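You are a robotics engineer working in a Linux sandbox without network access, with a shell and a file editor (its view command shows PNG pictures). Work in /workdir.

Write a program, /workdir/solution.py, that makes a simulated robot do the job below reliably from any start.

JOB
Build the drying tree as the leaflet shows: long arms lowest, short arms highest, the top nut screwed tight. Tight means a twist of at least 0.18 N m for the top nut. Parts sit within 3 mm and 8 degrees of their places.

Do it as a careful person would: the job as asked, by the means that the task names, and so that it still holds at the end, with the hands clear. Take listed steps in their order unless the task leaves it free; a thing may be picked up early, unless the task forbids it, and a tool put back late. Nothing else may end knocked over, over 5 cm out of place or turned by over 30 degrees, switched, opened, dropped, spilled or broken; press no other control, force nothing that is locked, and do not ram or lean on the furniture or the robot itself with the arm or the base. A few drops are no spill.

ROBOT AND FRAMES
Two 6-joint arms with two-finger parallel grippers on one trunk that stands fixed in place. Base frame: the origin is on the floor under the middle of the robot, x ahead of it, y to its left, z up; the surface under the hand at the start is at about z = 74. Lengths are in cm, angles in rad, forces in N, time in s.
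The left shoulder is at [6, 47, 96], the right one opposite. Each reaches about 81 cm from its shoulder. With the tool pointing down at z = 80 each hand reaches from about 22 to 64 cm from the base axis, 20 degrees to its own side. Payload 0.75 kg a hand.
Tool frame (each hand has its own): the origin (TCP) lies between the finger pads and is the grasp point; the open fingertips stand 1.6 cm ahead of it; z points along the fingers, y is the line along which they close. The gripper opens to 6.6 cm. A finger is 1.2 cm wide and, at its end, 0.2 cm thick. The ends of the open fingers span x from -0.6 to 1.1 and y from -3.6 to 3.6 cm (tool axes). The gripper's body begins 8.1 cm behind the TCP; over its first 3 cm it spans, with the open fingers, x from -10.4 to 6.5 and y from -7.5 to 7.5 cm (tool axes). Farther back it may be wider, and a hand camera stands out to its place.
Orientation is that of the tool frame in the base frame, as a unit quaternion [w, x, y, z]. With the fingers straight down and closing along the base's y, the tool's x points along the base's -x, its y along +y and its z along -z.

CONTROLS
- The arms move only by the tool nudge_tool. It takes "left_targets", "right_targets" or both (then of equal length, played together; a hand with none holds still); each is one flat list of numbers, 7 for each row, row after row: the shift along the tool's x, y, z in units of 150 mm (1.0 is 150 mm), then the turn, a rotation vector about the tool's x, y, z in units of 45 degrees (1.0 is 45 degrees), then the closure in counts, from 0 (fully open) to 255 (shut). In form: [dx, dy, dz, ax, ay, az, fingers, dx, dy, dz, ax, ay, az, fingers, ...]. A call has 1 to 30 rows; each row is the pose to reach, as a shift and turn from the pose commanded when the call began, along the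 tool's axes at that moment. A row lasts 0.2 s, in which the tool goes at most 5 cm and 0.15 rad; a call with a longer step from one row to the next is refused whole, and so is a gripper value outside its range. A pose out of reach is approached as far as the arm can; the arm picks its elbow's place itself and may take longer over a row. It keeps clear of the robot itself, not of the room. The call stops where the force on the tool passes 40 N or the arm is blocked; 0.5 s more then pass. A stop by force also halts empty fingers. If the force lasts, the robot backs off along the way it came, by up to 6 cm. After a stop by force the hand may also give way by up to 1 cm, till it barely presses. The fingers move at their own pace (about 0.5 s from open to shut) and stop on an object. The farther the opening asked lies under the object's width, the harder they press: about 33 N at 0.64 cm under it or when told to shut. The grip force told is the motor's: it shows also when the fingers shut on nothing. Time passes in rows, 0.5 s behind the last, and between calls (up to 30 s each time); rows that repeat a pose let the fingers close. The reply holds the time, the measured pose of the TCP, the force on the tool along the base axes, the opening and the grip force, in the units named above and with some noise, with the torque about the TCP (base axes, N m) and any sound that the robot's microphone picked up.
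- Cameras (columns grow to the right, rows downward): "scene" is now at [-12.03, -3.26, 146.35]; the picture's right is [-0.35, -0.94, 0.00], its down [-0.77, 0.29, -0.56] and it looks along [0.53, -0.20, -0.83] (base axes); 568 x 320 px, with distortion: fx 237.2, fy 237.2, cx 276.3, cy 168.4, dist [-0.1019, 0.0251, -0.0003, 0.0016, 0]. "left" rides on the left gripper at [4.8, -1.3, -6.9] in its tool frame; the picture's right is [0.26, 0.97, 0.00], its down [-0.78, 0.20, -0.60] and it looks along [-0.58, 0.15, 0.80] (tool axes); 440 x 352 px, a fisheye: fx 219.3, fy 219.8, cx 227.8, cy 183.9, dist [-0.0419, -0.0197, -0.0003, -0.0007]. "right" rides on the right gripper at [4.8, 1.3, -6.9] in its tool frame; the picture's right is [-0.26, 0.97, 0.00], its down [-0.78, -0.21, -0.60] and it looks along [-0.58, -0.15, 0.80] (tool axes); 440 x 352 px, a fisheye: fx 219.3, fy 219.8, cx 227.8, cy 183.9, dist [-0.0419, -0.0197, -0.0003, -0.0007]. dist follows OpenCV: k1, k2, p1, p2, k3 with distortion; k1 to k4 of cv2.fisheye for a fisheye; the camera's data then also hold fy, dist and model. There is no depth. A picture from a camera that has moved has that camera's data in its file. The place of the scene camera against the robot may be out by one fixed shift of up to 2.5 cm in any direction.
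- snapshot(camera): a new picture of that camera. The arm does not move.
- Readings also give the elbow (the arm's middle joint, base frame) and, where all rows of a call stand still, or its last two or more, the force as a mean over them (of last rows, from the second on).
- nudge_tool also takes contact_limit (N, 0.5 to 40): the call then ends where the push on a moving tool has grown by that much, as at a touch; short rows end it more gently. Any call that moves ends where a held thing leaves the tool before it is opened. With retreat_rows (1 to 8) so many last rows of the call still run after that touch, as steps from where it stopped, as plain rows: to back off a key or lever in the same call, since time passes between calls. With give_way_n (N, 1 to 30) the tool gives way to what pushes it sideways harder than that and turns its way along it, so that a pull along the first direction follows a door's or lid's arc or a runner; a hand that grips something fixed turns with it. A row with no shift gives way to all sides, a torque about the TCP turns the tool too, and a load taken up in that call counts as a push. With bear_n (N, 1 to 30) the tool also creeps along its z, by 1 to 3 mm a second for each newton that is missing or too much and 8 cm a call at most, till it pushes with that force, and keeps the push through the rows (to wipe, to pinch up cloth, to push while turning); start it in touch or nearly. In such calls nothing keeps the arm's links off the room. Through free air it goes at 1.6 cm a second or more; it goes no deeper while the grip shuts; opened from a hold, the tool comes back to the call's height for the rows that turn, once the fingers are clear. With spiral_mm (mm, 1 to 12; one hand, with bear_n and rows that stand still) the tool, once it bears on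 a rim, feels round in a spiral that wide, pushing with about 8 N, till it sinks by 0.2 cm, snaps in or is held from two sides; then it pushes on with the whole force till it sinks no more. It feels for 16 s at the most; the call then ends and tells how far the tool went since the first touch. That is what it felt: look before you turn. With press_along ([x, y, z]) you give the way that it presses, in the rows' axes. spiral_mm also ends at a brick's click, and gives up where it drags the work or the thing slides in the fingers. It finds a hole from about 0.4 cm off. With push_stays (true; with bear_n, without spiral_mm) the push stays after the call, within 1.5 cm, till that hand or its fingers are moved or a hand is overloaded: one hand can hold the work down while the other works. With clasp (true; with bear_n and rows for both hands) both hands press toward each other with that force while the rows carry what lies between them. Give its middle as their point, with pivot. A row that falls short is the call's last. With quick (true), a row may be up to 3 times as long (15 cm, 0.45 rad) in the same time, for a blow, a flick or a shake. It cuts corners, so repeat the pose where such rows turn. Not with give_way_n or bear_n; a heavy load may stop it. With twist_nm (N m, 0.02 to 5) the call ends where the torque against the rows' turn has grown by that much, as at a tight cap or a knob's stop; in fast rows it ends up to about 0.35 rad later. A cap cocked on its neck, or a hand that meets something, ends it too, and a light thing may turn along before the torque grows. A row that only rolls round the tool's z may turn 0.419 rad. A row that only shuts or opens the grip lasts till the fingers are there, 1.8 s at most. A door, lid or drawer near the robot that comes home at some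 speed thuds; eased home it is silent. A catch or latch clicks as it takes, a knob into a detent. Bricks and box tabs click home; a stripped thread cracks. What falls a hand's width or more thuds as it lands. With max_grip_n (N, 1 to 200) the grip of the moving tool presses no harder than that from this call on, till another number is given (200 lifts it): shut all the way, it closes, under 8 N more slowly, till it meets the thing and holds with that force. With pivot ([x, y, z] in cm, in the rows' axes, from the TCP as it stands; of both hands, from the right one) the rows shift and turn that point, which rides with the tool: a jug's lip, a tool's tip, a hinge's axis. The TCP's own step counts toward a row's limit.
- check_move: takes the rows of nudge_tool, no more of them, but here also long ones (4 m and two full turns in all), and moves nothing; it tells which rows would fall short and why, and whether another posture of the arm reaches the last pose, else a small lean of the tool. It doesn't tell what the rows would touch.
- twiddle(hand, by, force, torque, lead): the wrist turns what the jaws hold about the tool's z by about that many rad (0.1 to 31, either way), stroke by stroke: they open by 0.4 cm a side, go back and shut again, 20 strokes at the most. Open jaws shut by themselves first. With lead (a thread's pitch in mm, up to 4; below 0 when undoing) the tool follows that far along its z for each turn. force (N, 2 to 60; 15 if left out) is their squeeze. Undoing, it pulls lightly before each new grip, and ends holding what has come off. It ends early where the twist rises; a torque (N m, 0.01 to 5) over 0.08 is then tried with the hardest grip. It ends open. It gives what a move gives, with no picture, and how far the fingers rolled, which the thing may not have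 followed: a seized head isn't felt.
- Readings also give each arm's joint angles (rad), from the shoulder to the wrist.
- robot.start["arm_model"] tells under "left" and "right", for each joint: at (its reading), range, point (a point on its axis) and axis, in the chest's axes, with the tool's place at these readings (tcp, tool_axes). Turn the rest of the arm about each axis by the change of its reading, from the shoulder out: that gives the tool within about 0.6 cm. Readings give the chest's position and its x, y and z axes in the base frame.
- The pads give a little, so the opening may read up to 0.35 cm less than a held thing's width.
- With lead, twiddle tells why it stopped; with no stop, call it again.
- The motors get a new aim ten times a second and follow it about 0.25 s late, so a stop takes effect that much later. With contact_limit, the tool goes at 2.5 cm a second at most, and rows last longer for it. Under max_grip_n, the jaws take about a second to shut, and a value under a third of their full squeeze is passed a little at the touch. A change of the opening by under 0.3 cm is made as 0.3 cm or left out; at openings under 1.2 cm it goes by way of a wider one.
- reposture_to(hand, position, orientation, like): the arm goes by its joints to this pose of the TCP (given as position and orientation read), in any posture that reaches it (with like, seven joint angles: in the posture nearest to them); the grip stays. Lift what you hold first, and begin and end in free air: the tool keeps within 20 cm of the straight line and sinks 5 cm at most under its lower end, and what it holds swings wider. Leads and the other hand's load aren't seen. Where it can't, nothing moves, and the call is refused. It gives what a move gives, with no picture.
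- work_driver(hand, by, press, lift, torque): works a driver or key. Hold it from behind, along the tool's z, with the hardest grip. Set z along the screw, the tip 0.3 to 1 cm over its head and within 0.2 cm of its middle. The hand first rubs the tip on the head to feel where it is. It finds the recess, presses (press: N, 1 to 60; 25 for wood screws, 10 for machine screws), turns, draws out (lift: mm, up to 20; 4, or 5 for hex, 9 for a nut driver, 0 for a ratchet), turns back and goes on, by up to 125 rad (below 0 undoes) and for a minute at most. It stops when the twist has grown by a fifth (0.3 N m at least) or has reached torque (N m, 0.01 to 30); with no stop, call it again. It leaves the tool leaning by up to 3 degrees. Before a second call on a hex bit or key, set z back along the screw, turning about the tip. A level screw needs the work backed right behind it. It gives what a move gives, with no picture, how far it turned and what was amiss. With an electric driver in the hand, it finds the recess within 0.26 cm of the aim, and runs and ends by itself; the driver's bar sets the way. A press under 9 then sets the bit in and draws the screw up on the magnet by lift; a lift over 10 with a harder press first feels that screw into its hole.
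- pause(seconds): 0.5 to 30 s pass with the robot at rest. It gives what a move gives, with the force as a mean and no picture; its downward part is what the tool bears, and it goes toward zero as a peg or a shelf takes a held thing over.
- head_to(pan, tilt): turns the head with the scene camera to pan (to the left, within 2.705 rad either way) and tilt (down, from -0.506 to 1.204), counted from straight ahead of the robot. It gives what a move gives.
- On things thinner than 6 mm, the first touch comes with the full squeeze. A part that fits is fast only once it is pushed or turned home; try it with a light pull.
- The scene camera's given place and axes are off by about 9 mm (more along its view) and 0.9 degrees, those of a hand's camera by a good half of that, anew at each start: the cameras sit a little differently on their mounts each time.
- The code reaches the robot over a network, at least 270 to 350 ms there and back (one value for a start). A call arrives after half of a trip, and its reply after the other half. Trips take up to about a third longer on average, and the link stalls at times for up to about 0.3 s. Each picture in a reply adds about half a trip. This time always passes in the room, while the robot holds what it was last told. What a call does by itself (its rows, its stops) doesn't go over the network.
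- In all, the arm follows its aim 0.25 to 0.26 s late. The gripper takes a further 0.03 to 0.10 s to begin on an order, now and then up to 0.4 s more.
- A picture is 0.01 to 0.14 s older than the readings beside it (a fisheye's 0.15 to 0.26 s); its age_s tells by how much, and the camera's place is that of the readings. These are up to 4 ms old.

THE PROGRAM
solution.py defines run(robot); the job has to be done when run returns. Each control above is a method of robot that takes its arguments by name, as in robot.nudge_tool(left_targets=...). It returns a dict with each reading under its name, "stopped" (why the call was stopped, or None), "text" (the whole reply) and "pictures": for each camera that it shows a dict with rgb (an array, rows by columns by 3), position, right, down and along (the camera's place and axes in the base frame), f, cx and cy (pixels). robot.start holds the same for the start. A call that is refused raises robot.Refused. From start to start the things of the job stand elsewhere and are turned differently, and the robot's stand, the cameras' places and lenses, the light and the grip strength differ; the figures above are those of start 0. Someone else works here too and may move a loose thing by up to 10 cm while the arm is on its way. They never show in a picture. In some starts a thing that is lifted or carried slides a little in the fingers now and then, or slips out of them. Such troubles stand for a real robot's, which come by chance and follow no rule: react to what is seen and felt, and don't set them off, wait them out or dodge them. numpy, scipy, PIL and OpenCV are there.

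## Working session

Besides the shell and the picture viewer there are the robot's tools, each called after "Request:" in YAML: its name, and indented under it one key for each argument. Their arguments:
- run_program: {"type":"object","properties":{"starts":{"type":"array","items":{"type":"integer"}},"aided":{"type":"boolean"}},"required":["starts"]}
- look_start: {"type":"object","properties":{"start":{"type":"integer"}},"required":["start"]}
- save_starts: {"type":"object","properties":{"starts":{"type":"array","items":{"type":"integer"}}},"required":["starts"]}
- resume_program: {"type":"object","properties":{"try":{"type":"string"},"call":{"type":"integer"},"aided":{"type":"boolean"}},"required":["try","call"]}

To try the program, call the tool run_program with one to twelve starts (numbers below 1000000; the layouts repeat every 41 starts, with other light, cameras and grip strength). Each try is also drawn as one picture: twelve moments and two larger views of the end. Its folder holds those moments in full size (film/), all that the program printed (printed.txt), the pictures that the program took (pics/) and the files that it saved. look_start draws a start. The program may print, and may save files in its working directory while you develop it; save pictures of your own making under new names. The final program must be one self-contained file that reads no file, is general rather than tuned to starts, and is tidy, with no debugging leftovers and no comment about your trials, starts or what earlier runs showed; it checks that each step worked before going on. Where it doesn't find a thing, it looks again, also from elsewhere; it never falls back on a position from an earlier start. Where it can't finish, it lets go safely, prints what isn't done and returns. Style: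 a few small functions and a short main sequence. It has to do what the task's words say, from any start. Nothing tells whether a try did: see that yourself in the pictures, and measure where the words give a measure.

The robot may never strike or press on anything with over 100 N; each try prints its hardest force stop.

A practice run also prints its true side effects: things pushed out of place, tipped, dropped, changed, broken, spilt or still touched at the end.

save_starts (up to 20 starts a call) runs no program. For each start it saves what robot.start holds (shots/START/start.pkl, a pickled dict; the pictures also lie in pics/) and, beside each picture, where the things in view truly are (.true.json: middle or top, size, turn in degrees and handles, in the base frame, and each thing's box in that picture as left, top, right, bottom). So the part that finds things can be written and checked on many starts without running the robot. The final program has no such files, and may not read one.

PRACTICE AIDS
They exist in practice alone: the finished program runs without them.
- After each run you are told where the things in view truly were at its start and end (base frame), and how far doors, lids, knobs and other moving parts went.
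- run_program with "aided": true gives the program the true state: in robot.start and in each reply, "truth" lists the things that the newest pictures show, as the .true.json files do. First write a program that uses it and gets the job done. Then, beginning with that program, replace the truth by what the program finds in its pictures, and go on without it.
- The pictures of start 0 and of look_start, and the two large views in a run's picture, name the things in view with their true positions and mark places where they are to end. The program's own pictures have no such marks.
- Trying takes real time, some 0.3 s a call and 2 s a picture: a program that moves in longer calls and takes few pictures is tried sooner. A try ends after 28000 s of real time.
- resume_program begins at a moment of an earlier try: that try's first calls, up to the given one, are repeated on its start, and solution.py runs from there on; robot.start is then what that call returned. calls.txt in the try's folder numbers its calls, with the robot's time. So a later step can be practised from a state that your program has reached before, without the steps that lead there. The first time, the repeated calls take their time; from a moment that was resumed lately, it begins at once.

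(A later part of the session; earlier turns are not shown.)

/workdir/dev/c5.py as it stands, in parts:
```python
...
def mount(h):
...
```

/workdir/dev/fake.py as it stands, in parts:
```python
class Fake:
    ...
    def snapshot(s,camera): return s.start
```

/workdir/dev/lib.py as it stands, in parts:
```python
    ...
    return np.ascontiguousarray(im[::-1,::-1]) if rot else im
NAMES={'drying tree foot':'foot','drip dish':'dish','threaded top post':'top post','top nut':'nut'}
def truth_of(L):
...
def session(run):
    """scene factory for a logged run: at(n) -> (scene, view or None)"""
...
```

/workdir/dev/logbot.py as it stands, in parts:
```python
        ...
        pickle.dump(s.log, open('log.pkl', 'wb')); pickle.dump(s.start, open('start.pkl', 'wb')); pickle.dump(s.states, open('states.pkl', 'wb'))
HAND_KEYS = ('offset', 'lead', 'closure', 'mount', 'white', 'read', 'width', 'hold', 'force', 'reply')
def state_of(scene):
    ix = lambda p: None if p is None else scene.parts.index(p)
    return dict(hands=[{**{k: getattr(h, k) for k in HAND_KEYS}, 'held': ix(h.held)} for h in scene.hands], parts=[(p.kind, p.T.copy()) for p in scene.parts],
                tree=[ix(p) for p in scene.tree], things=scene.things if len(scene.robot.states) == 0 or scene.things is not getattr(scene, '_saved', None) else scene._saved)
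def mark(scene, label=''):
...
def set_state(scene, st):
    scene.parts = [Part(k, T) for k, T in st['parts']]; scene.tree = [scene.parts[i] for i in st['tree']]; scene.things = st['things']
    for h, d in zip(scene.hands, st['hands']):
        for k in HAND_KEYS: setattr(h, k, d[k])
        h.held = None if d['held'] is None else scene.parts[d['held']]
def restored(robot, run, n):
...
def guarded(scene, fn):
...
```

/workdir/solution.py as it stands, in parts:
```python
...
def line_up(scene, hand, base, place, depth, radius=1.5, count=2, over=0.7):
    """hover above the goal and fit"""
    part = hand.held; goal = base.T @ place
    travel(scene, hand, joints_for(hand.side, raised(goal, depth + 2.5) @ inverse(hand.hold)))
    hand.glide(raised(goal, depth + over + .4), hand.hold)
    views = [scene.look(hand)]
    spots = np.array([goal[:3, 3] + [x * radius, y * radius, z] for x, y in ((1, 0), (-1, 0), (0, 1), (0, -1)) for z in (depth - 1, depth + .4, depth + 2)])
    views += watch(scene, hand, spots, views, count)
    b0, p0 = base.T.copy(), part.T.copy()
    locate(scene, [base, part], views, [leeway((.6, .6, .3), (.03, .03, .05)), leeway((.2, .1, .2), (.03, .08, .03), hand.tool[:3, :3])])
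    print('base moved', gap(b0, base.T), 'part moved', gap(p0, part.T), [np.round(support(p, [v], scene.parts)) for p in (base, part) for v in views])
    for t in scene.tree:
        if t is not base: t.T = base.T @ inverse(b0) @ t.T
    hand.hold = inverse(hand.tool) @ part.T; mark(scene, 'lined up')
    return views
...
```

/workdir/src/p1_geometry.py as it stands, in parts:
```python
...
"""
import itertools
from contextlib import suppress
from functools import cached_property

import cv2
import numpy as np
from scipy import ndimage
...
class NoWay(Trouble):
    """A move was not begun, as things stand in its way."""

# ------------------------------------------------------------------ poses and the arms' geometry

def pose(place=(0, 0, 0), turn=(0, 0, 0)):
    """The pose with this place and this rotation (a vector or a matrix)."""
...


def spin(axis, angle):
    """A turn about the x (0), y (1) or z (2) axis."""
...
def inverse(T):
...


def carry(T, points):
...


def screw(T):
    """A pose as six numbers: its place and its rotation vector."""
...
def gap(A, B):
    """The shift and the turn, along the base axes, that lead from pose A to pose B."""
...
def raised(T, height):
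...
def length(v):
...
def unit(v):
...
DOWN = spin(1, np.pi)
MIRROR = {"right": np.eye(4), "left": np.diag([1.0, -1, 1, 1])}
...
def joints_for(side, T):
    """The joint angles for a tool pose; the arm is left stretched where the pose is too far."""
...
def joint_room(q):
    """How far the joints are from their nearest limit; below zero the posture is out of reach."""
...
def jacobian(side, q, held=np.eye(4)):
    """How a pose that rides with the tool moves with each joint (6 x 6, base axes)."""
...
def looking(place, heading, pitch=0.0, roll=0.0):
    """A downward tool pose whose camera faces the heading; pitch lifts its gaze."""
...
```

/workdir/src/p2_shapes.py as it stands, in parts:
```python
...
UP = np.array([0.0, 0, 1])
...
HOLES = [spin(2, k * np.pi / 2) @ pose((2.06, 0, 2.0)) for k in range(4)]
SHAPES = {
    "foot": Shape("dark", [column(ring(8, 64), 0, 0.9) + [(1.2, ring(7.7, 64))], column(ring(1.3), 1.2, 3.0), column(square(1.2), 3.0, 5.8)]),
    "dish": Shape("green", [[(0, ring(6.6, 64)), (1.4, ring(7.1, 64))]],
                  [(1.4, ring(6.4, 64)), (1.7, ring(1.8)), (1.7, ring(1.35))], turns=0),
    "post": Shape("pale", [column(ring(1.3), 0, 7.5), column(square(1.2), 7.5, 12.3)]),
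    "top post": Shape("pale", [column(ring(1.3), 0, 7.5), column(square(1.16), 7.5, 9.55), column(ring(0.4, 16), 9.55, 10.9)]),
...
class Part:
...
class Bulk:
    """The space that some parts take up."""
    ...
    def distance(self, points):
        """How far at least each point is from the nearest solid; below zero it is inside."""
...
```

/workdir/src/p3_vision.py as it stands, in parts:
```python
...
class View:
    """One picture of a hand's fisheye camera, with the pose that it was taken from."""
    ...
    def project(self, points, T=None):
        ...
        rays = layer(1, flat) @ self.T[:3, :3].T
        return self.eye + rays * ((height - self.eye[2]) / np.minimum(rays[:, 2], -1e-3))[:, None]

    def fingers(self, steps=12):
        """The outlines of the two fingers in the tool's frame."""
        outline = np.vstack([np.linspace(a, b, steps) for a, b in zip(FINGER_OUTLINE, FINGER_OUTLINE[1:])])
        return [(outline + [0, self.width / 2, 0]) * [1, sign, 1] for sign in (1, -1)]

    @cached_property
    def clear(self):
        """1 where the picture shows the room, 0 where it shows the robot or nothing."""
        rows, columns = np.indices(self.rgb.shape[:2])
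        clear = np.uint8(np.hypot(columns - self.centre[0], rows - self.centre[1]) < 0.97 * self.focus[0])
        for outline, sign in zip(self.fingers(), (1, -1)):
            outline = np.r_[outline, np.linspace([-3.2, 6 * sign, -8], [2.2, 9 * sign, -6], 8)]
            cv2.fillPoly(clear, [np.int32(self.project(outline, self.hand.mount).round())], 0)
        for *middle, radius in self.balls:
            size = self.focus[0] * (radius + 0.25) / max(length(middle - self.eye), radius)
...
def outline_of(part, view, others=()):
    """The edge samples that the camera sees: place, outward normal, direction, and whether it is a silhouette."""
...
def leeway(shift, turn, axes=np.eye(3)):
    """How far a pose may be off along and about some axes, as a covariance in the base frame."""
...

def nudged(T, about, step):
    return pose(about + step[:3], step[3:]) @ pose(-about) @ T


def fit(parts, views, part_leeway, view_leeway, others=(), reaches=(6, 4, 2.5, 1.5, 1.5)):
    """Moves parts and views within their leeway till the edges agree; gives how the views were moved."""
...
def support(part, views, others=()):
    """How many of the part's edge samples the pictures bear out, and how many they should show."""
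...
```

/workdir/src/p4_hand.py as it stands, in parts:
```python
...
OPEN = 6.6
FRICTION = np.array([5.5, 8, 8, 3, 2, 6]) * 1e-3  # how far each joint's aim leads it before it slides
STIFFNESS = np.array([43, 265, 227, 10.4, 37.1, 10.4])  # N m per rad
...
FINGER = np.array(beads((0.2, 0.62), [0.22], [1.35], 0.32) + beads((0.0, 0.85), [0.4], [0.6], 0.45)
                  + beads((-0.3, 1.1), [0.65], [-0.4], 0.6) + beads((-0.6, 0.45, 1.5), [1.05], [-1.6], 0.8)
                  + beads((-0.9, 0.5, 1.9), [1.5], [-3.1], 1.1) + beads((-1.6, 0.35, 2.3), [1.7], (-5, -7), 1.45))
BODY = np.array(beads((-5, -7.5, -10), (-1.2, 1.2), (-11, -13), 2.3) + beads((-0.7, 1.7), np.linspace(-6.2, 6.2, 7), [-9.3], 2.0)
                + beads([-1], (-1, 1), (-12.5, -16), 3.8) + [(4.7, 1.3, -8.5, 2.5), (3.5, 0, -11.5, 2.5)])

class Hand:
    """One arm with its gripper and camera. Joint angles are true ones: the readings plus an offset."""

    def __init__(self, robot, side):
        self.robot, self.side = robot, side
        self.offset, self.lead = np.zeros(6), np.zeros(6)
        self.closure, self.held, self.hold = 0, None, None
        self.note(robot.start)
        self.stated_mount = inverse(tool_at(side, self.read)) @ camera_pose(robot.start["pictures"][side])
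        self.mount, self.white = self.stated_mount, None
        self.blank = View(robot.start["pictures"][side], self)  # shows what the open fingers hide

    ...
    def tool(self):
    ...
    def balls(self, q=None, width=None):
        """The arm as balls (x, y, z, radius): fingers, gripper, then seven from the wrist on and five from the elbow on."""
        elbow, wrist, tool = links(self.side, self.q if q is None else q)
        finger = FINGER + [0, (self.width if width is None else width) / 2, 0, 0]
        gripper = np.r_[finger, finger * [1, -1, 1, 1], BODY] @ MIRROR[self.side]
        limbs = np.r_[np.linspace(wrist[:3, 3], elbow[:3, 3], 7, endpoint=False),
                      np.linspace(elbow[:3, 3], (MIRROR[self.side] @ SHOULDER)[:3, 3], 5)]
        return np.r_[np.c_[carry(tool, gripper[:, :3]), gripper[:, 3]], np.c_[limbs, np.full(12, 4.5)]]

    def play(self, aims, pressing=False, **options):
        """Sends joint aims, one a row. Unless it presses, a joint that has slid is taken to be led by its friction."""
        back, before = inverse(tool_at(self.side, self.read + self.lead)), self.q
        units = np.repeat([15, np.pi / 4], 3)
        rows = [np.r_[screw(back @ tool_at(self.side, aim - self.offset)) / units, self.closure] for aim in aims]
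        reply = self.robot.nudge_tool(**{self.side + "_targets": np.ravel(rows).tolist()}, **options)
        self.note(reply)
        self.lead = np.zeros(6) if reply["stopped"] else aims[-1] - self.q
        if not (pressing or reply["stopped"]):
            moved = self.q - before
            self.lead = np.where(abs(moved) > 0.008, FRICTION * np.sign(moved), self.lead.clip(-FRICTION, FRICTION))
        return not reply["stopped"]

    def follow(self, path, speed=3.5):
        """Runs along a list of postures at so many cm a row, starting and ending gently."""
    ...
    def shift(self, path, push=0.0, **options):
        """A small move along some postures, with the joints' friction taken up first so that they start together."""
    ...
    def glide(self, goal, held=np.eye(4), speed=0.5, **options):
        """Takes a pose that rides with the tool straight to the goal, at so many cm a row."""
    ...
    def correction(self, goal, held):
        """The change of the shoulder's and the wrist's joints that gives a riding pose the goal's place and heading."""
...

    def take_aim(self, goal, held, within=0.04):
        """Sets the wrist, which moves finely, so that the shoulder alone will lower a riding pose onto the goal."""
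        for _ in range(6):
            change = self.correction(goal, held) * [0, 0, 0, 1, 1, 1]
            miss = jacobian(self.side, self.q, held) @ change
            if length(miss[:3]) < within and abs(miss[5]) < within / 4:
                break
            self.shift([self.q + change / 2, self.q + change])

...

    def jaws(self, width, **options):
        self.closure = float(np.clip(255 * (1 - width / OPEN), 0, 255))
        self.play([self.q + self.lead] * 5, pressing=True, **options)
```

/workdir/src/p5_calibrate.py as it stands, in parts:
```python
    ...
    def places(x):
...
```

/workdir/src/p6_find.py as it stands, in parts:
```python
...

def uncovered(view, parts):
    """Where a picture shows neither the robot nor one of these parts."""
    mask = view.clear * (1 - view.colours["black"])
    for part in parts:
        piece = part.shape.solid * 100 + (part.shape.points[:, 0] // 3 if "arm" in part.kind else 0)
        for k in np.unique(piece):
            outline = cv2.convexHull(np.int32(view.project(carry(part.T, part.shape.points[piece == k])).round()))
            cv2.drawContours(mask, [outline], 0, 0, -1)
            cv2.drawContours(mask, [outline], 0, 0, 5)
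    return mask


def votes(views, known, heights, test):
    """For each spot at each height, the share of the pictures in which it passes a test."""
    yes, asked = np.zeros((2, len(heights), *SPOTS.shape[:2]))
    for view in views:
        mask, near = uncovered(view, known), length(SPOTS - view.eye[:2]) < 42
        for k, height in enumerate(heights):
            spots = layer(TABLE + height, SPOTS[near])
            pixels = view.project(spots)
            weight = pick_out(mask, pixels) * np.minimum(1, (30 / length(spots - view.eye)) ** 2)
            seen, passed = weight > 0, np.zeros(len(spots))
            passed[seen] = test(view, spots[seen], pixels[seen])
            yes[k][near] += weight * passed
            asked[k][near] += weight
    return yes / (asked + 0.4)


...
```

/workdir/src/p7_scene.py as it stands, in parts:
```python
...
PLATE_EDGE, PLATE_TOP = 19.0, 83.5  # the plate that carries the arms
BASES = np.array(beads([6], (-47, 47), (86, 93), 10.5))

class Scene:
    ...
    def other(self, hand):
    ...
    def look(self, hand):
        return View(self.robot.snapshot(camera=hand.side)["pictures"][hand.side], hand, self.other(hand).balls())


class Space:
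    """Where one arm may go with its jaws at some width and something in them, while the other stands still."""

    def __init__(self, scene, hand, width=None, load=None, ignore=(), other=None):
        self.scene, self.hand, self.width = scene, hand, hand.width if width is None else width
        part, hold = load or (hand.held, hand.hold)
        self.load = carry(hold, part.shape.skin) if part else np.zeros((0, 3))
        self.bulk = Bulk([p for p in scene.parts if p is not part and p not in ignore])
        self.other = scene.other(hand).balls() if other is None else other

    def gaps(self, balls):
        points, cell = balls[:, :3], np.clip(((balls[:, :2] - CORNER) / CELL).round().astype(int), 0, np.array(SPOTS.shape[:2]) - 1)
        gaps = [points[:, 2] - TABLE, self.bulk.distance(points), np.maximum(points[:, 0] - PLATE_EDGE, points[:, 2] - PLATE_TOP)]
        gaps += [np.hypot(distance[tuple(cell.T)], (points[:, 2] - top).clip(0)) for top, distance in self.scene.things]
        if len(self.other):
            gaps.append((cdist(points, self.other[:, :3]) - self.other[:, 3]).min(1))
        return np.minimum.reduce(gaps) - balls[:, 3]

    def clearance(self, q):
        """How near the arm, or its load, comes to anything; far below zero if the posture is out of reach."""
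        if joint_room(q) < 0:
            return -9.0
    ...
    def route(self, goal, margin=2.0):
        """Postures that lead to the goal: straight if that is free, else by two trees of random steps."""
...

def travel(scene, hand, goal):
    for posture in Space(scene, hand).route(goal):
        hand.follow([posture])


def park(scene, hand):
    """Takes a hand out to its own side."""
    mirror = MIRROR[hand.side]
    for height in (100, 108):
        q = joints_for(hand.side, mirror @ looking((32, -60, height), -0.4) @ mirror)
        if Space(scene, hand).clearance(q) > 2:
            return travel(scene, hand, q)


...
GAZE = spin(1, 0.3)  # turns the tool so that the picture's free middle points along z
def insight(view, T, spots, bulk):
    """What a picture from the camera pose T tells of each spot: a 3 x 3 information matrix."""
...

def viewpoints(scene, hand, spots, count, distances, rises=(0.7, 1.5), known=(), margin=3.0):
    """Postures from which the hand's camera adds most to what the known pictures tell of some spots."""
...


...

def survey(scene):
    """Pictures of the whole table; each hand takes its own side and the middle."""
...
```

View /workdir/tmp/a.png

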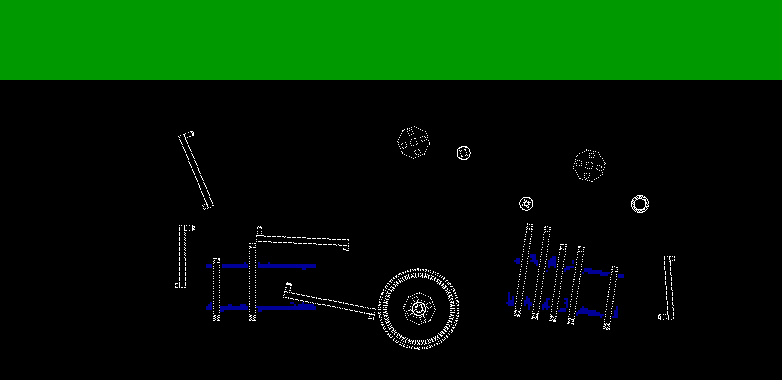

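```bash
cd /workdir && python3 - <<'EOF'
import re
def sub(path, old, new, count=1):
    s=open(path).read(); assert old in s,(path,old); open(path,'w').write(s.replace(old,new,count))
sub('src/p1_geometry.py','''import itertools
from contextlib import suppress
from functools import cached_property
''','''import itertools
from collections import namedtuple
from contextlib import suppress
from copy import copy
from functools import cache, cached_property
''')
sub('src/p1_geometry.py','''# ------------------------------------------------------------------ poses and''','''class Lost(Trouble):
    """A part is not where it was thought to be."""

    def __init__(self, part, why):
        super().__init__(f"the {part.kind} {why}")
        self.part = part


# ------------------------------------------------------------------ poses and''')
# view: masks
sub('src/p3_vision.py','''    @cached_property
    def colours(self):''','''    def without(self, parts):
        """The same picture with some parts masked out."""
        view = copy(self)
        view.clear = self.clear.copy()
        for part in parts:
            piece = part.shape.solid * 100 + (part.shape.points[:, 0] // 3 if "arm" in part.kind else 0)
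            for k in np.unique(piece):
                outline = cv2.convexHull(np.int32(self.project(carry(part.T, part.shape.points[piece == k])).round()))
                cv2.drawContours(view.clear, [outline], 0, 0, -1)
                cv2.drawContours(view.clear, [outline], 0, 0, 5)
        return view

    def riding(self):
        """The same picture, placed in the tool's frame."""
        view = self.without([])
        view.T = self.hand.mount
        return view

    @cached_property
    def colours(self):''')
s=open('src/p6_find.py').read()
a,b=s.index('def uncovered'),s.index('def votes')
s=s[:a]+s[b:]
s=s.replace('mask, near = uncovered(view, known), length','mask, near = view.without(known).clear * (1 - view.colours["black"]), length')
open('src/p6_find.py','w').write(s)
sub('src/p3_vision.py','''def nudged(''','''def tied(parts, about, together):
    """The leeway of some parts that move about a point nearly as one."""
    levers = np.vstack([np.eye(6) - np.kron([[0, 1], [0, 0]], np.cross(np.eye(3), part.middle - about)) for part in parts])
    return levers @ together @ levers.T + block_diag(*[leeway(0.03, 0.015)] * len(parts))


def nudged(''')
open('src/p3_vision.py','a').write('''

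def refit(part, views, its_leeway, others=(), guesses=()):
    """Fits one part to the pictures, from other guesses too if they hardly bear it out; tells whether they then do."""
    def tried(T):
        trial = Part(part.kind, T)
        fit([trial], views, [its_leeway], [], others, (9, 6, 4, 2.5, 1.5, 1.5))
        good, seen = support(trial, views, others)
        return good / max(seen, 40), trial.T

    others = [other for other in others if other is not part]
    share, T = tried(part.T)
    if share < 0.65:
        share, T = max([(share + 0.05, T), *map(tried, guesses)], key=lambda result: result[0])
    part.share = share
    if share > 0.42:
        part.T = T
    return share > 0.42
''')
# hand
sub('src/p4_hand.py','''        self.closure, self.held, self.hold = 0, None, None
''','''        self.closure, self.held, self.hold, self.grip = 0, None, None, None
''')
sub('src/p4_hand.py','''        return not reply["stopped"]

    def follow''','''        if self.held and abs(self.width - self.grip.width) > 0.45:
            part, self.held = self.held, None
            raise Lost(part, f"has slipped from the {self.side} hand")
        return not reply["stopped"]

    def follow''')
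s=open('src/p4_hand.py').read()
a,b=s.index('    def take_aim'),s.index('    def jaws')
s=s[:a]+'''    def dip(self, goal, held, depth, lead=0.013, wiggle=0.0):
        """Sets the wrist for a riding pose to pass through the goal, and takes it to some depth by the shoulder alone.

        The other joints are left to their friction, which would bend the way if they moved.
        """
        change = self.correction(goal, held)
        turn = self.correction(goal @ spin(2, wiggle), held) - change
        drop = change[1] + depth / -jacobian(self.side, self.q, held)[2, 1]
        wrist, shoulder = self.q + change * [0, 0, 0, 1, 1, 1], np.eye(6)[1]
        shares = [(0, 0), (0.4, 0), (0.7, 0), (1, 0)] + ([(1, 1), (1, -1), (1, 0)] if wiggle else []) + [(1, 0)]
        self.play([wrist + shoulder * (drop * part + lead * np.sign(drop)) + turn * way for part, way in shares], pressing=True)

    def effort(self, force, held):
        """How far the joints' aims must lead them for a riding point to push with a force."""
        return jacobian(self.side, self.q, held)[:3].T @ force / 100 / STIFFNESS

    def relax(self):
        self.play([self.q] * 2, pressing=True)

'''+s[b:]
open('src/p4_hand.py','w').write(s)

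# scene / space
s=open('src/p7_scene.py').read()
a,b=s.index('class Space:'),s.index('    def gaps')
s=s[:a]+'''class Space:
    """Where one arm may go while the other stands still, or is as given; at first as the hand is now."""

    def __init__(self, scene, hand, ignore=(), other=None):
        self.scene, self.hand = scene, hand
        self.bulk = Bulk([part for part in scene.parts if part is not hand.held and part not in ignore])
        self.other = scene.other(hand).balls() if other is None else other
        self.width, self.load = hand.width, carry(hand.hold, hand.held.shape.skin) if hand.held else NOTHING[:, :3]

    def fitted(self, width, load=NOTHING[:, :3]):
        """The same space for a hand with its jaws at some width and some points between them."""
        space = copy(self)
        space.width, space.load = min(width, OPEN), load
        return space

'''+s[b:]
s=s.replace('''BASES = np.array''','''NOTHING = np.zeros((0, 4))
BASES = np.array''')
s=s.replace('''def travel(scene, hand, goal):
    for posture in Space(scene, hand).route(goal):
        hand.follow([posture])
''','''def travel(scene, hand, goal, margin=2.0):
    for posture in Space(scene, hand).route(goal, margin):
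        hand.follow([posture])
''')
s=s.replace('''    """Takes a hand out to its own side."""
    mirror = MIRROR[hand.side]
    for height in (100, 108):
        q = joints_for(hand.side, mirror @ looking((32, -60, height), -0.4) @ mirror)
''','''    """Takes a hand out to its own side."""
    mirror = MIRROR[hand.side]
    for height in (100, 108):
        q = joints_for(hand.side, mirror @ looking((32, -60, height), -0.4) @ mirror)
        if abs(q - hand.q).max() < 0.1:
            return
''')
a,b=s.index('def viewpoints'),s.index('def survey')
s=s[:a]+'''def facing(scene, hand, spots, distances, rises=(0.7, 1.5)):
    """Random tool poses from which the camera looks at one of the spots."""
    chance = scene.chance
    for _ in range(6000):
        gaze = looking(spots[chance.integers(len(spots))], chance.uniform(-np.pi, np.pi), np.pi / 2 - chance.uniform(*rises))
        yield gaze @ pose((0, 0, -chance.uniform(*distances))) @ spin(2, chance.normal(0, 0.5)) @ GAZE @ pose(-hand.mount[:3, 3])


def viewpoints(scene, hand, spots, count, poses, known, margin, apart):
    """Those postures for some tool poses from which the camera adds most to what known pictures tell of the spots."""
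    space, choices = Space(scene, hand), []
    blank = known[0] if hand.held and known else hand.blank
    for T in poses:
        q = joints_for(hand.side, T)
        if joint_room(q) > 0.05 and space.clearance(q) > margin:
            eye = T @ hand.mount
            sight = insight(blank, eye, spots, space.bulk)
            way = unit(spots - eye[:3, 3])
            along = np.einsum("sk,bk->sb", way, space.other[:, :3] - eye[:3, 3]).clip(0, length(spots - eye[:3, 3])[:, None])
            blocked = (length(eye[:3, 3] + along[..., None] * way[:, None] - space.other[:, :3]) < space.other[:, 3] + 0.5).any(1)
            choices.append((q, sight * ~blocked[:, None, None], eye[:3, 3]))
            if len(choices) >= 120 + 30 * count:
                break
    told, chosen = sum((insight(view, view.T, spots, space.bulk) for view in known), 0.15 * np.eye(3)), []
    while choices and len(chosen) < count:
        q, sight, eye = max(choices, key=lambda choice: np.log(np.linalg.det(told + choice[1])).mean())
        told, chosen = told + sight, chosen + [q]
        choices = [choice for choice in choices if length(choice[2] - eye) > apart]
    return chosen


def look_over(scene, hand, spots, count, poses=None, known=(), margin=3.0, apart=10.0):
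    """Pictures of some spots from several sides."""
    poses = poses or facing(scene, hand, spots, (24, 32))
    postures, views = viewpoints(scene, hand, spots, count, poses, known, margin, apart), []
    while postures:
        with suppress(NoWay):
            travel(scene, hand, postures.pop(np.argmin([abs(q - hand.q).max() for q in postures])), 0.7 * margin)
            views.append(scene.look(hand))
    return views


'''+s[b:]
s=s.replace('''        return View(self.robot.snapshot(camera=hand.side)["pictures"][hand.side], hand, self.other(hand).balls())
''','''        """A picture from a hand's camera; what the hand holds is masked out, but shows in the picture's `inside`."""
        view = View(self.robot.snapshot(camera=hand.side)["pictures"][hand.side], hand, self.other(hand).balls())
        if hand.held:
            view, inside = view.without([hand.held]), view.riding()
            view.inside = inside
        return view
''')
open('src/p7_scene.py','w').write(s)
EOF
cat > src/p8a_grips.py <<'EOF'


# ------------------------------------------------------------------ ways to hold a part

PAD = np.array([0.4, 0, 1.0])  # the middle between the pads, in the tool's frame
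SPARE = 1.6  # how much wider than a part the jaws open to take it
Grip = namedtuple("Grip", "hold width fits")  # the part's pose in the tool's frame; whether it can be fitted so

# For each round part: height of the pads, width there, directions, and whether it is fitted by this seat.
SEATS = {"foot": [(3.95, 1.2, 4, True)], "dish": [(1.3, 3.6, 16, True)], "hub": [(1.15, 5.9, 8, True)],
         "post": [(8.9, 1.2, 4, True), (2.0, 2.6, 16, False), (5.5, 2.6, 16, False)],
         "top post": [(8.7, 1.2, 4, True), (2.0, 2.6, 16, False), (5.5, 2.6, 16, False)],
         "nut": [(2.55, 3.2, 16, False), (0.9, 2.3, 16, False)]}


def seats(kind):
    """Where the pads may lie: a frame along whose y they close, the width, the tool's tilts, and if it is for fitting."""
    slight, every = np.arange(-4, 5) * 0.2, np.arange(-15, 17) * np.pi / 16
    if "arm" in kind:
        long = SHAPES[kind].high[0, 0]
        yield pose((0.5, 0, 0.85)), 1.2, slight, True
        for along, roll, flip in itertools.product((3, 5.5, long - 6.5, long - 3.2), range(4), (0, np.pi)):
            yield pose((along, 0, 0.6)) @ spin(0, roll * np.pi / 2) @ pose((0, 0, 0.25), (0, 0, flip)), 1.2, slight, False
    for height, width, count, fits in SEATS.get(kind, ()):
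        for frame in (pose((0, 0, height), (0, 0, 2 * np.pi * k / count)) for k in range(count)):
            yield frame, width, every, fits
            if kind == "nut" and width > 3:  # to be screwed on, its axis must be the tool's
                yield frame @ pose((-PAD[0], 0, -0.6)), width, [0], True


@cache
def grips(kind):
    found = []
    for frame, width, tilts, fits in seats(kind):
        gripper = gripper_balls(width)
        gripper = np.r_[gripper, gripper * [1, -1, 1, 1]][np.tile(gripper[:, 2] < 0, 2)]
        for tilt in tilts:
            hold = inverse(frame @ DOWN @ spin(1, tilt) @ pose(-PAD))
            if (Bulk([Part(kind, hold)]).distance(gripper[:, :3]) - gripper[:, 3]).min() > -0.15:
                found.append(Grip(hold, width, fits and abs(tilt) < 0.81))
    return found


def backed(T, far):
    """A tool pose drawn back along its fingers."""
    return T @ pose((0, 0, -far))


def strain(space, poses, margins):
    """How awkward it is to be at some tool poses in turn: leaning, near a joint's limit or near things."""
    total = 0.0
    for T, margin in zip(poses, margins):
        q = joints_for(space.hand.side, T)
        spare = space.clearance(q) - margin
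        if spare < 0:
            return np.inf
        total += max(0.25 - joint_room(q), 0) + 0.15 * max(1 - spare, 0)
    return total + 2 * (1 + poses[0][2, 2])


def pickings(scene, part, hands=None):
    """The ways to pick a part up, easiest first: (strain, hand, grip)."""
    ways = []
    for hand in hands or scene.hands:
        space = Space(scene, hand, [part], NOTHING)
        for grip in grips(part.kind):
            T = part.T @ inverse(grip.hold)
            if T[2, 2] < -0.6:
                poses = T, backed(T, 4.5), raised(T, 3)
                ways.append((strain(space.fitted(grip.width + SPARE), poses, (0.03, 0.7, 0.3)), hand, grip))
    return sorted((way for way in ways if way[0] < np.inf), key=lambda way: way[0])


def placing(space, grip, hold, goals, mouth):
    """The strain of fitting a part that is held so, and the index of the goal at which it is least."""
    tools = [goal @ inverse(hold) for goal in goals]
    return min((strain(space.fitted(grip.width + 1), (T, backed(T, 3), raised(T, mouth + 1.5)), (0.05, 0.3, 0.8)), k)
               for k, T in enumerate(tools))


def room_between(hand, hold, width, taken):
    """How far a hand's gripper is from the other's, when that takes the same part with a grip."""
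    own = gripper_balls(width + 1) @ MIRROR[hand.side]
    its = gripper_balls(min(taken.width + SPARE, OPEN)) @ MIRROR[hand.side] * [1, -1, 1, 1]
    return (cdist(carry(inverse(hold), own[:, :3]), carry(inverse(taken.hold), its[:, :3])) - own[:, 3:] - its[:, 3]).min()


def meeting(scene, giver, taken):
    """The giver's posture for an easy handover to a grip of the other hand, low and away from the table's edge."""
    taker, part, chance, ways = scene.other(giver), giver.held, scene.chance, []
    giving, taking = Space(scene, giver, other=NOTHING), Space(scene, taker, [part]).fitted(taken.width + SPARE)
    for _ in range(8000):
        place = chance.uniform((28, -30, 82), (58, 30, 112))
        T = looking(place, chance.uniform(-np.pi, np.pi), *chance.normal(0, 0.4, 2))
        G = T @ taken.hold @ inverse(giver.hold)
        q = joints_for(giver.side, G)
        if T[2, 2] < -0.7 and joint_room(q) > 0.12 and joint_room(joints_for(taker.side, T)) > 0.12 and giving.clearance(q) > 3:
            taking.other = giver.balls(q)
            total = strain(taking, (T, backed(T, 4.5)), (0.6, 1.0)) + 0.03 * place[2] - 0.03 * min(giving.clearance(q), 8)
            leaving = Space(scene, giver, [part], taker.balls(joints_for(taker.side, T), taken.width)).fitted(giver.width + SPARE)
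            if total < np.inf and leaving.clearance(joints_for(giver.side, backed(G, 4))) > 1:
                ways.append((total, q))
                if len(ways) >= 25:
                    break
    return min(ways, key=lambda way: way[0])[1] if ways else None
EOF
python3 - <<'EOF'
def sub(path, old, new, count=1):
    s=open(path).read(); assert old in s,(path,old); open(path,'w').write(s.replace(old,new,count))
sub('/workdir/src/p4_hand.py','''

class Hand:''','''

def gripper_balls(width):
    """The right gripper in its tool's frame, as balls (x, y, z, radius)."""
    finger = FINGER + [0, width / 2, 0, 0]
    return np.r_[finger, finger * [1, -1, 1, 1], BODY]


class Hand:''')
sub('/workdir/src/p4_hand.py','''        finger = FINGER + [0, (self.width if width is None else width) / 2, 0, 0]
        gripper = np.r_[finger, finger * [1, -1, 1, 1], BODY] @ MIRROR[self.side]
''','''        gripper = gripper_balls(width or self.width) @ MIRROR[self.side]
''')
sub('/workdir/src/p4_hand.py','''"""The arm as balls (x, y, z, radius): fingers, gripper, then''','''"""The arm as balls: its gripper, then''')
EOF
cat > src/p8b_handling.py <<'EOF'


# ------------------------------------------------------------------ taking and passing a part

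def take(scene, hand, part, grip, its_leeway):
    """Looks at a part from close by, closes the jaws on it and checks that they hold it."""
    if hand.closure:
        hand.jaws(OPEN)
    travel(scene, hand, joints_for(hand.side, backed(part.T @ inverse(grip.hold), 4.5)))
    views = []
    for far in (2.4, 1.0):
        views.append(scene.look(hand))
        guesses = [nudged(part.T, part.middle, step) for step in scene.chance.multivariate_normal(np.zeros(6), its_leeway, 12)]
        if not refit(part, views, its_leeway, scene.parts, guesses):
            raise Lost(part, "is not where it was seen")
        T = part.T @ inverse(grip.hold)
        if Space(scene, hand, [part]).fitted(grip.width + SPARE).clearance(joints_for(hand.side, T)) < -0.3:
            raise NoWay(f"the {part.kind} cannot be taken as it lies now")
        hand.closure = 255 * max(1 - (grip.width + SPARE) / OPEN, 0)
        hand.glide(backed(T, far), speed=0.6)
    for _ in range(4):
        miss = gap(hand.tool @ pose(PAD), T @ pose(PAD))
        if abs(miss[2]) < 0.13 and length(miss[:2]) < 0.2:
            break
        change = hand.correction(T @ pose(PAD), pose(PAD))
        hand.shift([hand.q + change * k / 3 for k in (1, 2, 3)])
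    hand.jaws(0)
    if abs(hand.width + 0.1 - grip.width) > 0.3:
        hand.jaws(grip.width + SPARE)
        hand.glide(backed(hand.tool, 4), speed=1)
        raise Lost(part, "was missed by the jaws")
    hand.held, hand.grip, hand.hold = part, grip, inverse(hand.tool) @ part.T


def let_go(hand, spare=1.0):
    """Opens the jaws a little and draws back."""
    hand.held = None
    hand.relax()
    hand.jaws(hand.grip.width + spare)
    hand.glide(backed(hand.tool, 3.5), speed=0.8)


def pick_up(scene, hand, part, grip):
    park(scene, scene.other(hand))
    take(scene, hand, part, grip, leeway((0.8, 0.8, 0.25), (0.02, 0.02, 0.1)))
    hand.glide(raised(hand.tool, 3.5), speed=0.8)


def check_hold(scene, hand, views):
    """Measures how the part sits in the jaws."""
    part = Part(hand.held.kind, hand.hold)
    about_pads = tied([part], PAD, leeway((0.3, 0.03, 0.3), (0.012, 0.15, 0.012)))
    guesses = [nudged(part.T, PAD, np.array([x, 0, z, 0, turn, 0])) for x, z, turn in scene.chance.normal(0, (0.5, 0.5, 0.25), (25, 3))]
    seen = refit(part, [view.inside for view in views], about_pads, guesses=guesses)
    hand.hold, hand.held.T = part.T, hand.tool @ part.T
    return seen


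def hand_over(scene, giver, wanted):
    """Passes the held part to the other hand, into the first of the wanted grips that can be met."""
    taker, part = scene.other(giver), giver.held
    check_hold(scene, giver, [scene.look(giver)])
    for grip in [grip for grip in wanted if room_between(giver, giver.hold, giver.width, grip) > 0.8][:8]:
        posture = meeting(scene, giver, grip)
        if posture is not None:
            park(scene, taker)
            travel(scene, giver, posture)
            take(scene, taker, part, grip, leeway(0.4, 0.03))
            let_go(giver, SPARE)
            park(scene, giver)
            return True
    return False


# ------------------------------------------------------------------ fitting a part onto another

SEARCH = [(0, 0)] * 3 + [tuple(radius * spin(2, 2.4 * k)[:2, 0]) for k, radius in enumerate(np.linspace(0.1, 0.26, 9))]


def places_on(base, kind):
    """Where a part belongs on its base, in every way that it fits."""
    if "arm" in kind:
        return HOLES
    height = {"dish": 1.2, "hub": 7.5}.get(kind, 3.0 if base.kind == "foot" else 9.5)
    count = SHAPES[kind].turns or 12
    return [pose((0, 0, height), (0, 0, ("post" in kind) * np.pi / 4 + 2 * np.pi * k / count)) for k in range(count)]


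def mouths_of(base, kind):
    """How high over its place a part meets each rim that it has to pass, the highest first."""
    tops = base.shape.high[::-1, -1] - places_on(base, kind)[0][2, 3]
    return [1.8] if "arm" in kind else list(tops[tops > 0.5])


def line_up(scene, hand, base, place, mouth):
    """Takes the held part over its place, and measures both it and its base in pictures from three sides."""
    seat = (base.T @ place)[:3, 3]
    hover = raised(base.T @ place @ inverse(hand.hold), mouth + 1.5)
    travel(scene, hand, joints_for(hand.side, hover))
    views = [scene.look(hand)]
    check_hold(scene, hand, views)
    views[0].clear = views[0].inside.without([Part(hand.held.kind, hand.hold)]).clear
    group = [part for part in scene.tree if "arm" not in part.kind and Bulk([part]).distance(seat[None]) < 2]
    spots = np.vstack([carry(part.T, part.shape.skin) for part in group]) + 0.15 * UP
    spots = spots[(length(spots[:, :2] - seat[:2]) < 3.5) & (spots[:, 2] > seat[2] - 0.3)]
    asides = (pose(step) @ hover for step in scene.chance.uniform((-5, -5, -1), (5, 5, 3), (600, 3)))
    views += look_over(scene, hand, spots, 2, asides, views, margin=1.1, apart=3)
    others = [part for part in scene.parts if part is not hand.held]
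    fit(group, views, [tied(group, seat, leeway((0.6, 0.6, 0.3), (0.025, 0.025, 0.05)))], [leeway(0.02, 0.002)] * len(views),
        others, (12, 9, 6, 4, 2.5, 1.5, 1.5))
    good, seen = np.sum([support(part, views, others) for part in group], axis=0)
    if good < 0.4 * max(seen, 60):
        raise Lost(base, "is not where it was seen")
    check_hold(scene, hand, views)
    travel(scene, hand, joints_for(hand.side, raised(base.T @ place @ inverse(hand.hold), mouth + 1.2)), 0.6)
    return views


def height_over(goal, hand):
    return (inverse(goal) @ hand.tool @ hand.hold)[2, 3]


def rise(hand, mouth, aim, height):
    """Lifts the held part clear of a rim."""
    for lead in 0.013 + 0.005 * np.arange(6):
        if height_over(mouth, hand) > height:
            break
        hand.dip(aim, hand.hold, -height - 0.15, lead)


def slide(hand, goal):
    """Lowers the held part along the goal's axis, wiggling and pushing where it sticks; gives the height left."""
    stalls = 0
    while stalls < 3 and (left := height_over(goal, hand)) > (0.08 if stalls == 0 else -0.3):
        aside = (inverse(goal) @ hand.tool @ hand.hold)[:2, 3] / 2
        to = goal @ pose((*aside, max(left - 0.7, -0.2 if stalls == 0 else left - 0.3)))
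        aims = [joints_for(hand.side, to @ spin(2, 0.05 * way) @ inverse(hand.hold))
                for way in ((0, 1, 1, -1, -1, 0.5, -0.5, 0, 0) if stalls else (0, 0, 0))]
        lead = FRICTION * np.tanh((aims[-1] - hand.q) / 0.003) + hand.effort(-UP * (1 + 2.5 * stalls), hand.hold)
        hand.play([(hand.q + aims[0]) / 2 + lead] + [aim + lead for aim in aims], pressing=True)
        stalls = stalls + 1 if left - height_over(goal, hand) < 0.1 else 0
    return height_over(goal, hand)


def thread(hand, mouth):
    """Pecks about with the held part till it drops over a rim; tells whether it did."""
    hand.glide(mouth @ pose((0, 0, 0.5)), hand.hold, speed=0.3)
    touch = 0.0
    for aside in SEARCH:
        aim = mouth @ pose((*aside, touch))
        rise(hand, mouth, aim, touch + 0.3)
        hand.dip(aim, hand.hold, 0.65, wiggle=0.04)
        print("   peck", np.round(aside, 2), screw(inverse(mouth) @ hand.tool @ hand.hold) * [10, 10, 10, 57, 57, 57])
        if height_over(mouth, hand) < min(touch, 0) - 0.3:
            hand.dip(mouth @ pose(screw(inverse(mouth) @ hand.tool @ hand.hold)[:3]), hand.hold, 0.45, wiggle=0.04)
            if height_over(mouth, hand) < -0.62:
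                return True
        touch = np.clip(height_over(mouth, hand), -0.3, 0.3)
    rise(hand, mouth, mouth, touch + 0.5)
    return False
EOF
cat > dev/t0.py <<'EOF'

# ---- dev helpers
def info(hand, label):
    r = hand.reply; print(f'[{hand.robot.n}] {label}: tcp', hand.tool[:3, 3], 'F', hand.force, 'w', hand.width, 'lead', hand.lead * 1e3, r['stopped'] or '', [l for l in r['text'].split('\n') if not l.startswith(('left', 'right', 'chest', 'head', 'clock', 'stops so'))])
def show(scene, views, parts, name, centre, half=70, s=3):
    ims = []
    for v in views:
        u, w = np.int32(v.project(centre)).clip([half, half], [440 - half, 352 - half]); box = (u - half, w - half, u + half, w + half)
        im = cv2.resize(np.uint8(v.rgb[box[1]:box[3], box[0]:box[2], ::-1].clip(0, 255)), None, fx=s, fy=s, interpolation=cv2.INTER_CUBIC); im2 = im.copy()
        sets = [(v, p, [o for o in scene.parts if o is not v.hand.held], (0, 0, 255)) for p in parts] + ([(v.inside, Part(v.hand.held.kind, v.hand.hold), [], (255, 0, 0))] if v.hand.held else [])
        for vv, p, others, col in sets:
            for a, b in (vv.project(outline_of(p, vv, others)[0]) - box[:2] + .5) * s - .5: cv2.circle(im2, (int(round(a * 4)), int(round(b * 4))), 2, col, -1, cv2.LINE_AA, 2)
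        ims.append(np.vstack([im[::-1, ::-1], im2[::-1, ::-1]]))
    cv2.imwrite(name + '.png', np.hstack(ims))
def truth(scene, label, hand=None, near=24):
    if hand: scene.look(hand)
    T = [l[2] for l in scene.robot.log if l[0] == 'snapshot'][-1].get('truth', []); c = scene.tree[0].T[:2, 3]
    print(label, [(t['name'], t['centre'], t['yaw'], t['tilt'], t['foot_top_z']) for t in T if t['centre'][2] > 80 and length(np.array(t['centre'][:2]) - c) < near])
EOF
cat > dev/t1.py <<'EOF'
def put(scene, part, base, name):
    R = scene.hands[1]; places = places_on(base, part.kind); mouths = mouths_of(base, part.kind); goals = [base.T @ p for p in places]
    sp = Space(scene, R, [part], NOTHING)
    cost, grip = min(((c + placing(sp, g, g.hold, goals, mouths[0])[0], g) for c, h, g in pickings(scene, part, [R]) if g.fits), key=lambda w: w[0]); print(name, 'cost', cost, mouths)
    pick_up(scene, R, part, grip); mark(scene, 'picked'); print('share', part.share, screw(inverse(grip.hold) @ R.hold))
    place = places[placing(sp, grip, R.hold, goals, mouths[0])[1]]; b0, h0 = base.T, R.hold
    views = line_up(scene, R, base, place, mouths[0]); mark(scene, 'lined up'); print('base moved', gap(b0, base.T), 'hold moved', gap(h0, R.hold))
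    show(scene, views, scene.tree[-2:], name, (base.T @ place)[:3, 3] + UP, 80, 2.5)
    goal = base.T @ place
    if part.kind == 'nut': return goal
    for mouth, stop in zip(mouths, [m + .5 for m in mouths[1:]] + [0]):
        assert thread(R, goal @ pose((0, 0, mouth))); mark(scene, 'threaded')
        if not stop: print('left', slide(R, goal)); info(R, 'slid')
    let_go(R); part.T = goal; scene.tree.append(part); truth(scene, name, R); mark(scene, 'placed')
def test(scene):
    L, R = scene.hands; post = scene.tree[2]; top = scene.parts[8]; hub = scene.parts[3]; nut = scene.parts[5]
    put(scene, top, post, 'top'); put(scene, hub, top, 'hub'); put(scene, nut, top, 'nut')
def run(robot): guarded(restored(robot, '018_start40', 268), test)
EOF
sed -i "s/'hold', 'force', 'reply')/'hold', 'force', 'reply', 'grip')/; s/setattr(h, k, d\[k\])/setattr(h, k, d.get(k))/" dev/logbot.py
sed -i "s/{k: getattr(h, k) for k in HAND_KEYS}, 'held'/{k: getattr(h, k) for k in HAND_KEYS}, 'grip': h.grip and tuple(h.grip), 'held'/; s/        h.held = None if d\['held'\]/        h.grip = h.grip and Grip(*h.grip); h.held = None if d['held']/" dev/logbot.py
dev/build.sh dev/t0.py dev/t1.py && python3 - <<'EOF'
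import sys; sys.path.insert(0,'/workdir/dev')
from lib import *
L,S,base,at=session('018_start40'); sc,_=at(268)
for k in SHAPES: t=time.time(); g=grips(k); print(k,len(g),sum(x.fits for x in g),round(time.time()-t,2))
for i,p in enumerate(sc.parts):
    if p in sc.tree: continue
    t=time.time(); w=pickings(sc,p); print(i,p.kind,[(h.side,sum(x[1] is h for x in w),sum(x[1] is h and x[2].fits for x in w)) for h in sc.hands],w and round(w[0][0],2),round(time.time()-t,2))
EOF
```

```text
1362 solution.py
foot 56 36 0.01
dish 112 112 0.03
post 1004 36 0.07
top post 1020 36 0.07
hub 256 72 0.01
nut 800 16 0.06
long arm 284 8 0.02
medium arm 291 8 0.02
short arm 295 9 0.02
3 hub [('left', 0, 0), ('right', 41, np.int64(41))] 0.08 0.07
4 hub [('left', 0, 0), ('right', 0, 0)] [] 0.01
5 nut [('left', 0, 0), ('right', 126, 15)] 0.0 0.19
6 post [('left', 0, 0), ('right', 37, np.int64(6))] 0.15 0.09
8 top post [('left', 0, 0), ('right', 152, np.int64(28))] 0.0 0.24
9 medium arm [('left', 0, 0), ('right', 35, np.int64(4))] 0.08 0.06
10 long arm [('left', 15, 0), ('right', 2, 0)] 0.1 0.06
11 long arm [('left', 0, 0), ('right', 28, np.int64(6))] 0.08 0.06
12 long arm [('left', 47, 0), ('right', 0, 0)] 0.13 0.07
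13 long arm [('left', 0, 0), ('right', 24, np.int64(5))] 0.08 0.06
14 short arm [('left', 45, np.int64(5)), ('right', 0, 0)] 0.0 0.07
15 medium arm [('left', 58, np.int64(5)), ('right', 0, 0)] 0.0 0.09
16 medium arm [('left', 41, 0), ('right', 0, 0)] 0.12 0.06
17 medium arm [('left', 0, 0), ('right', 30, np.int64(5))] 0.08 0.06
18 short arm [('left', 0, 0), ('right', 20, np.int64(5))] 0.03 0.04
19 short arm [('left', 0, 0), ('right', 17, 0)] 0.15 0.04
20 short arm [('left', 19, 0), ('right', 0, 0)] 0.14 0.04
```

Request:
resume_program:
  try: "018_start40"
  call: 268
  aided: true

```text
start 40: the program ran to its end; ended at 574 s after 20 calls; force stops 0; side effects: tree post2 is still touched; picture: runs/026_start40/film.png
truly, at the start (base frame, cm): drying tree foot middle [42.0, -8.5, 76.9], turned 88.0 degrees; drip dish middle [59.8, 20.3, 74.8], turned 175.0 degrees; post middle [60.9, -14.1, 80.1], turned -124.0 degrees; hub middle [63.0, -4.2, 75.0], turned 110.0 degrees; long arm middle [31.4, 12.3, 75.1], turned -101.0 degrees; long arm middle [37.6, -26.1, 76.5], turned -8.0 degrees; long arm middle [43.8, 17.8, 74.6], turned -92.0 degrees; long arm middle [37.1, -29.7, 76.5], turned -8.0 degrees; post middle [53.0, -31.1, 80.1], turned -89.0 degrees; hub middle [58.5, -39.1, 75.0], turned -13.0 degrees; medium arm middle [57.3, 38.7, 74.6], turned -157.0 degrees; medium arm middle [35.1, -33.0, 76.5], turned -8.0 degrees; medium arm middle [35.0, 27.8, 76.5], turned 0.0 degrees; medium arm middle [34.6, -36.6, 76.5], turned -8.0 degrees; threaded top post middle [50.9, -26.6, 79.5], turned -67.0 degrees; hub middle [48.0, -41.1, 75.0], turned -174.0 degrees
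truly, at the end (base frame, cm): drying tree foot middle [29.8, -5.5, 76.9], turned 156.0 degrees; drip dish middle [29.8, -5.4, 76.0], turned 83.0 degrees; post middle [60.9, -14.1, 80.1], turned -124.0 degrees; hub middle [63.0, -4.2, 75.0], turned 110.0 degrees; long arm middle [31.4, 12.3, 75.1], turned -101.0 degrees; long arm middle [37.6, -26.1, 76.5], turned -8.0 degrees; long arm middle [43.8, 17.8, 74.6], turned -92.0 degrees; long arm middle [37.1, -29.7, 76.5], turned -8.0 degrees; post middle [29.8, -5.5, 83.1], turned 65.0 degrees; hub middle [58.5, -39.1, 75.0], turned -13.0 degrees; medium arm middle [57.3, 38.7, 74.6], turned -157.0 degrees; medium arm middle [35.1, -33.0, 76.5], turned -8.0 degrees; medium arm middle [35.0, 27.8, 76.5], turned 0.0 degrees; medium arm middle [34.6, -36.6, 76.5], turned -8.0 degrees; threaded top post middle [29.2, -6.3, 96.2], turned 19.0 degrees; hub middle [29.8, -5.5, 85.5], turned 20.0 degrees
top cost 6.256269377602486e-05 [np.float64(2.8000000000000007)]
[278] picked
share 0.7164217702940536 [ 0.04  0.05  0.08  0.01 -0.01  0.  ]
[288] lined up
base moved [ 0.14 -0.26  0.01  0.   -0.02 -0.01] hold moved [-2.74 -0.55 -1.3   0.07 -0.39  0.02]
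Traceback (most recent call last):
  File "solution.py", line 1361, in test
    put(scene, top, post, 'top'); put(scene, hub, top, 'hub'); put(scene, nut, top, 'nut')
    ~~~^^^^^^^^^^^^^^^^^^^^^^^^^
  File "solution.py", line 1356, in put
    assert thread(R, goal @ pose((0, 0, mouth))); mark(scene, 'threaded')
           ~~~~~~^^^^^^^^^^^^^^^^^^^^^^^^^^^^^^^
  File "solution.py", line 1273, in thread
    hand.glide(mouth @ pose((0, 0, 0.5)), hand.hold, speed=0.3)
    ~~~~~~~~~~^^^^^^^^^^^^^^^^^^^^^^^^^^^^^^^^^^^^^^^^^^^^^^^^^
  File "solution.py", line 571, in glide
    raise Trouble(f"the {self.side} hand cannot reach so far")
<run_path>.Trouble: the right hand cannot reach so far
[288] end; real 29 s, cpu 2 s
```

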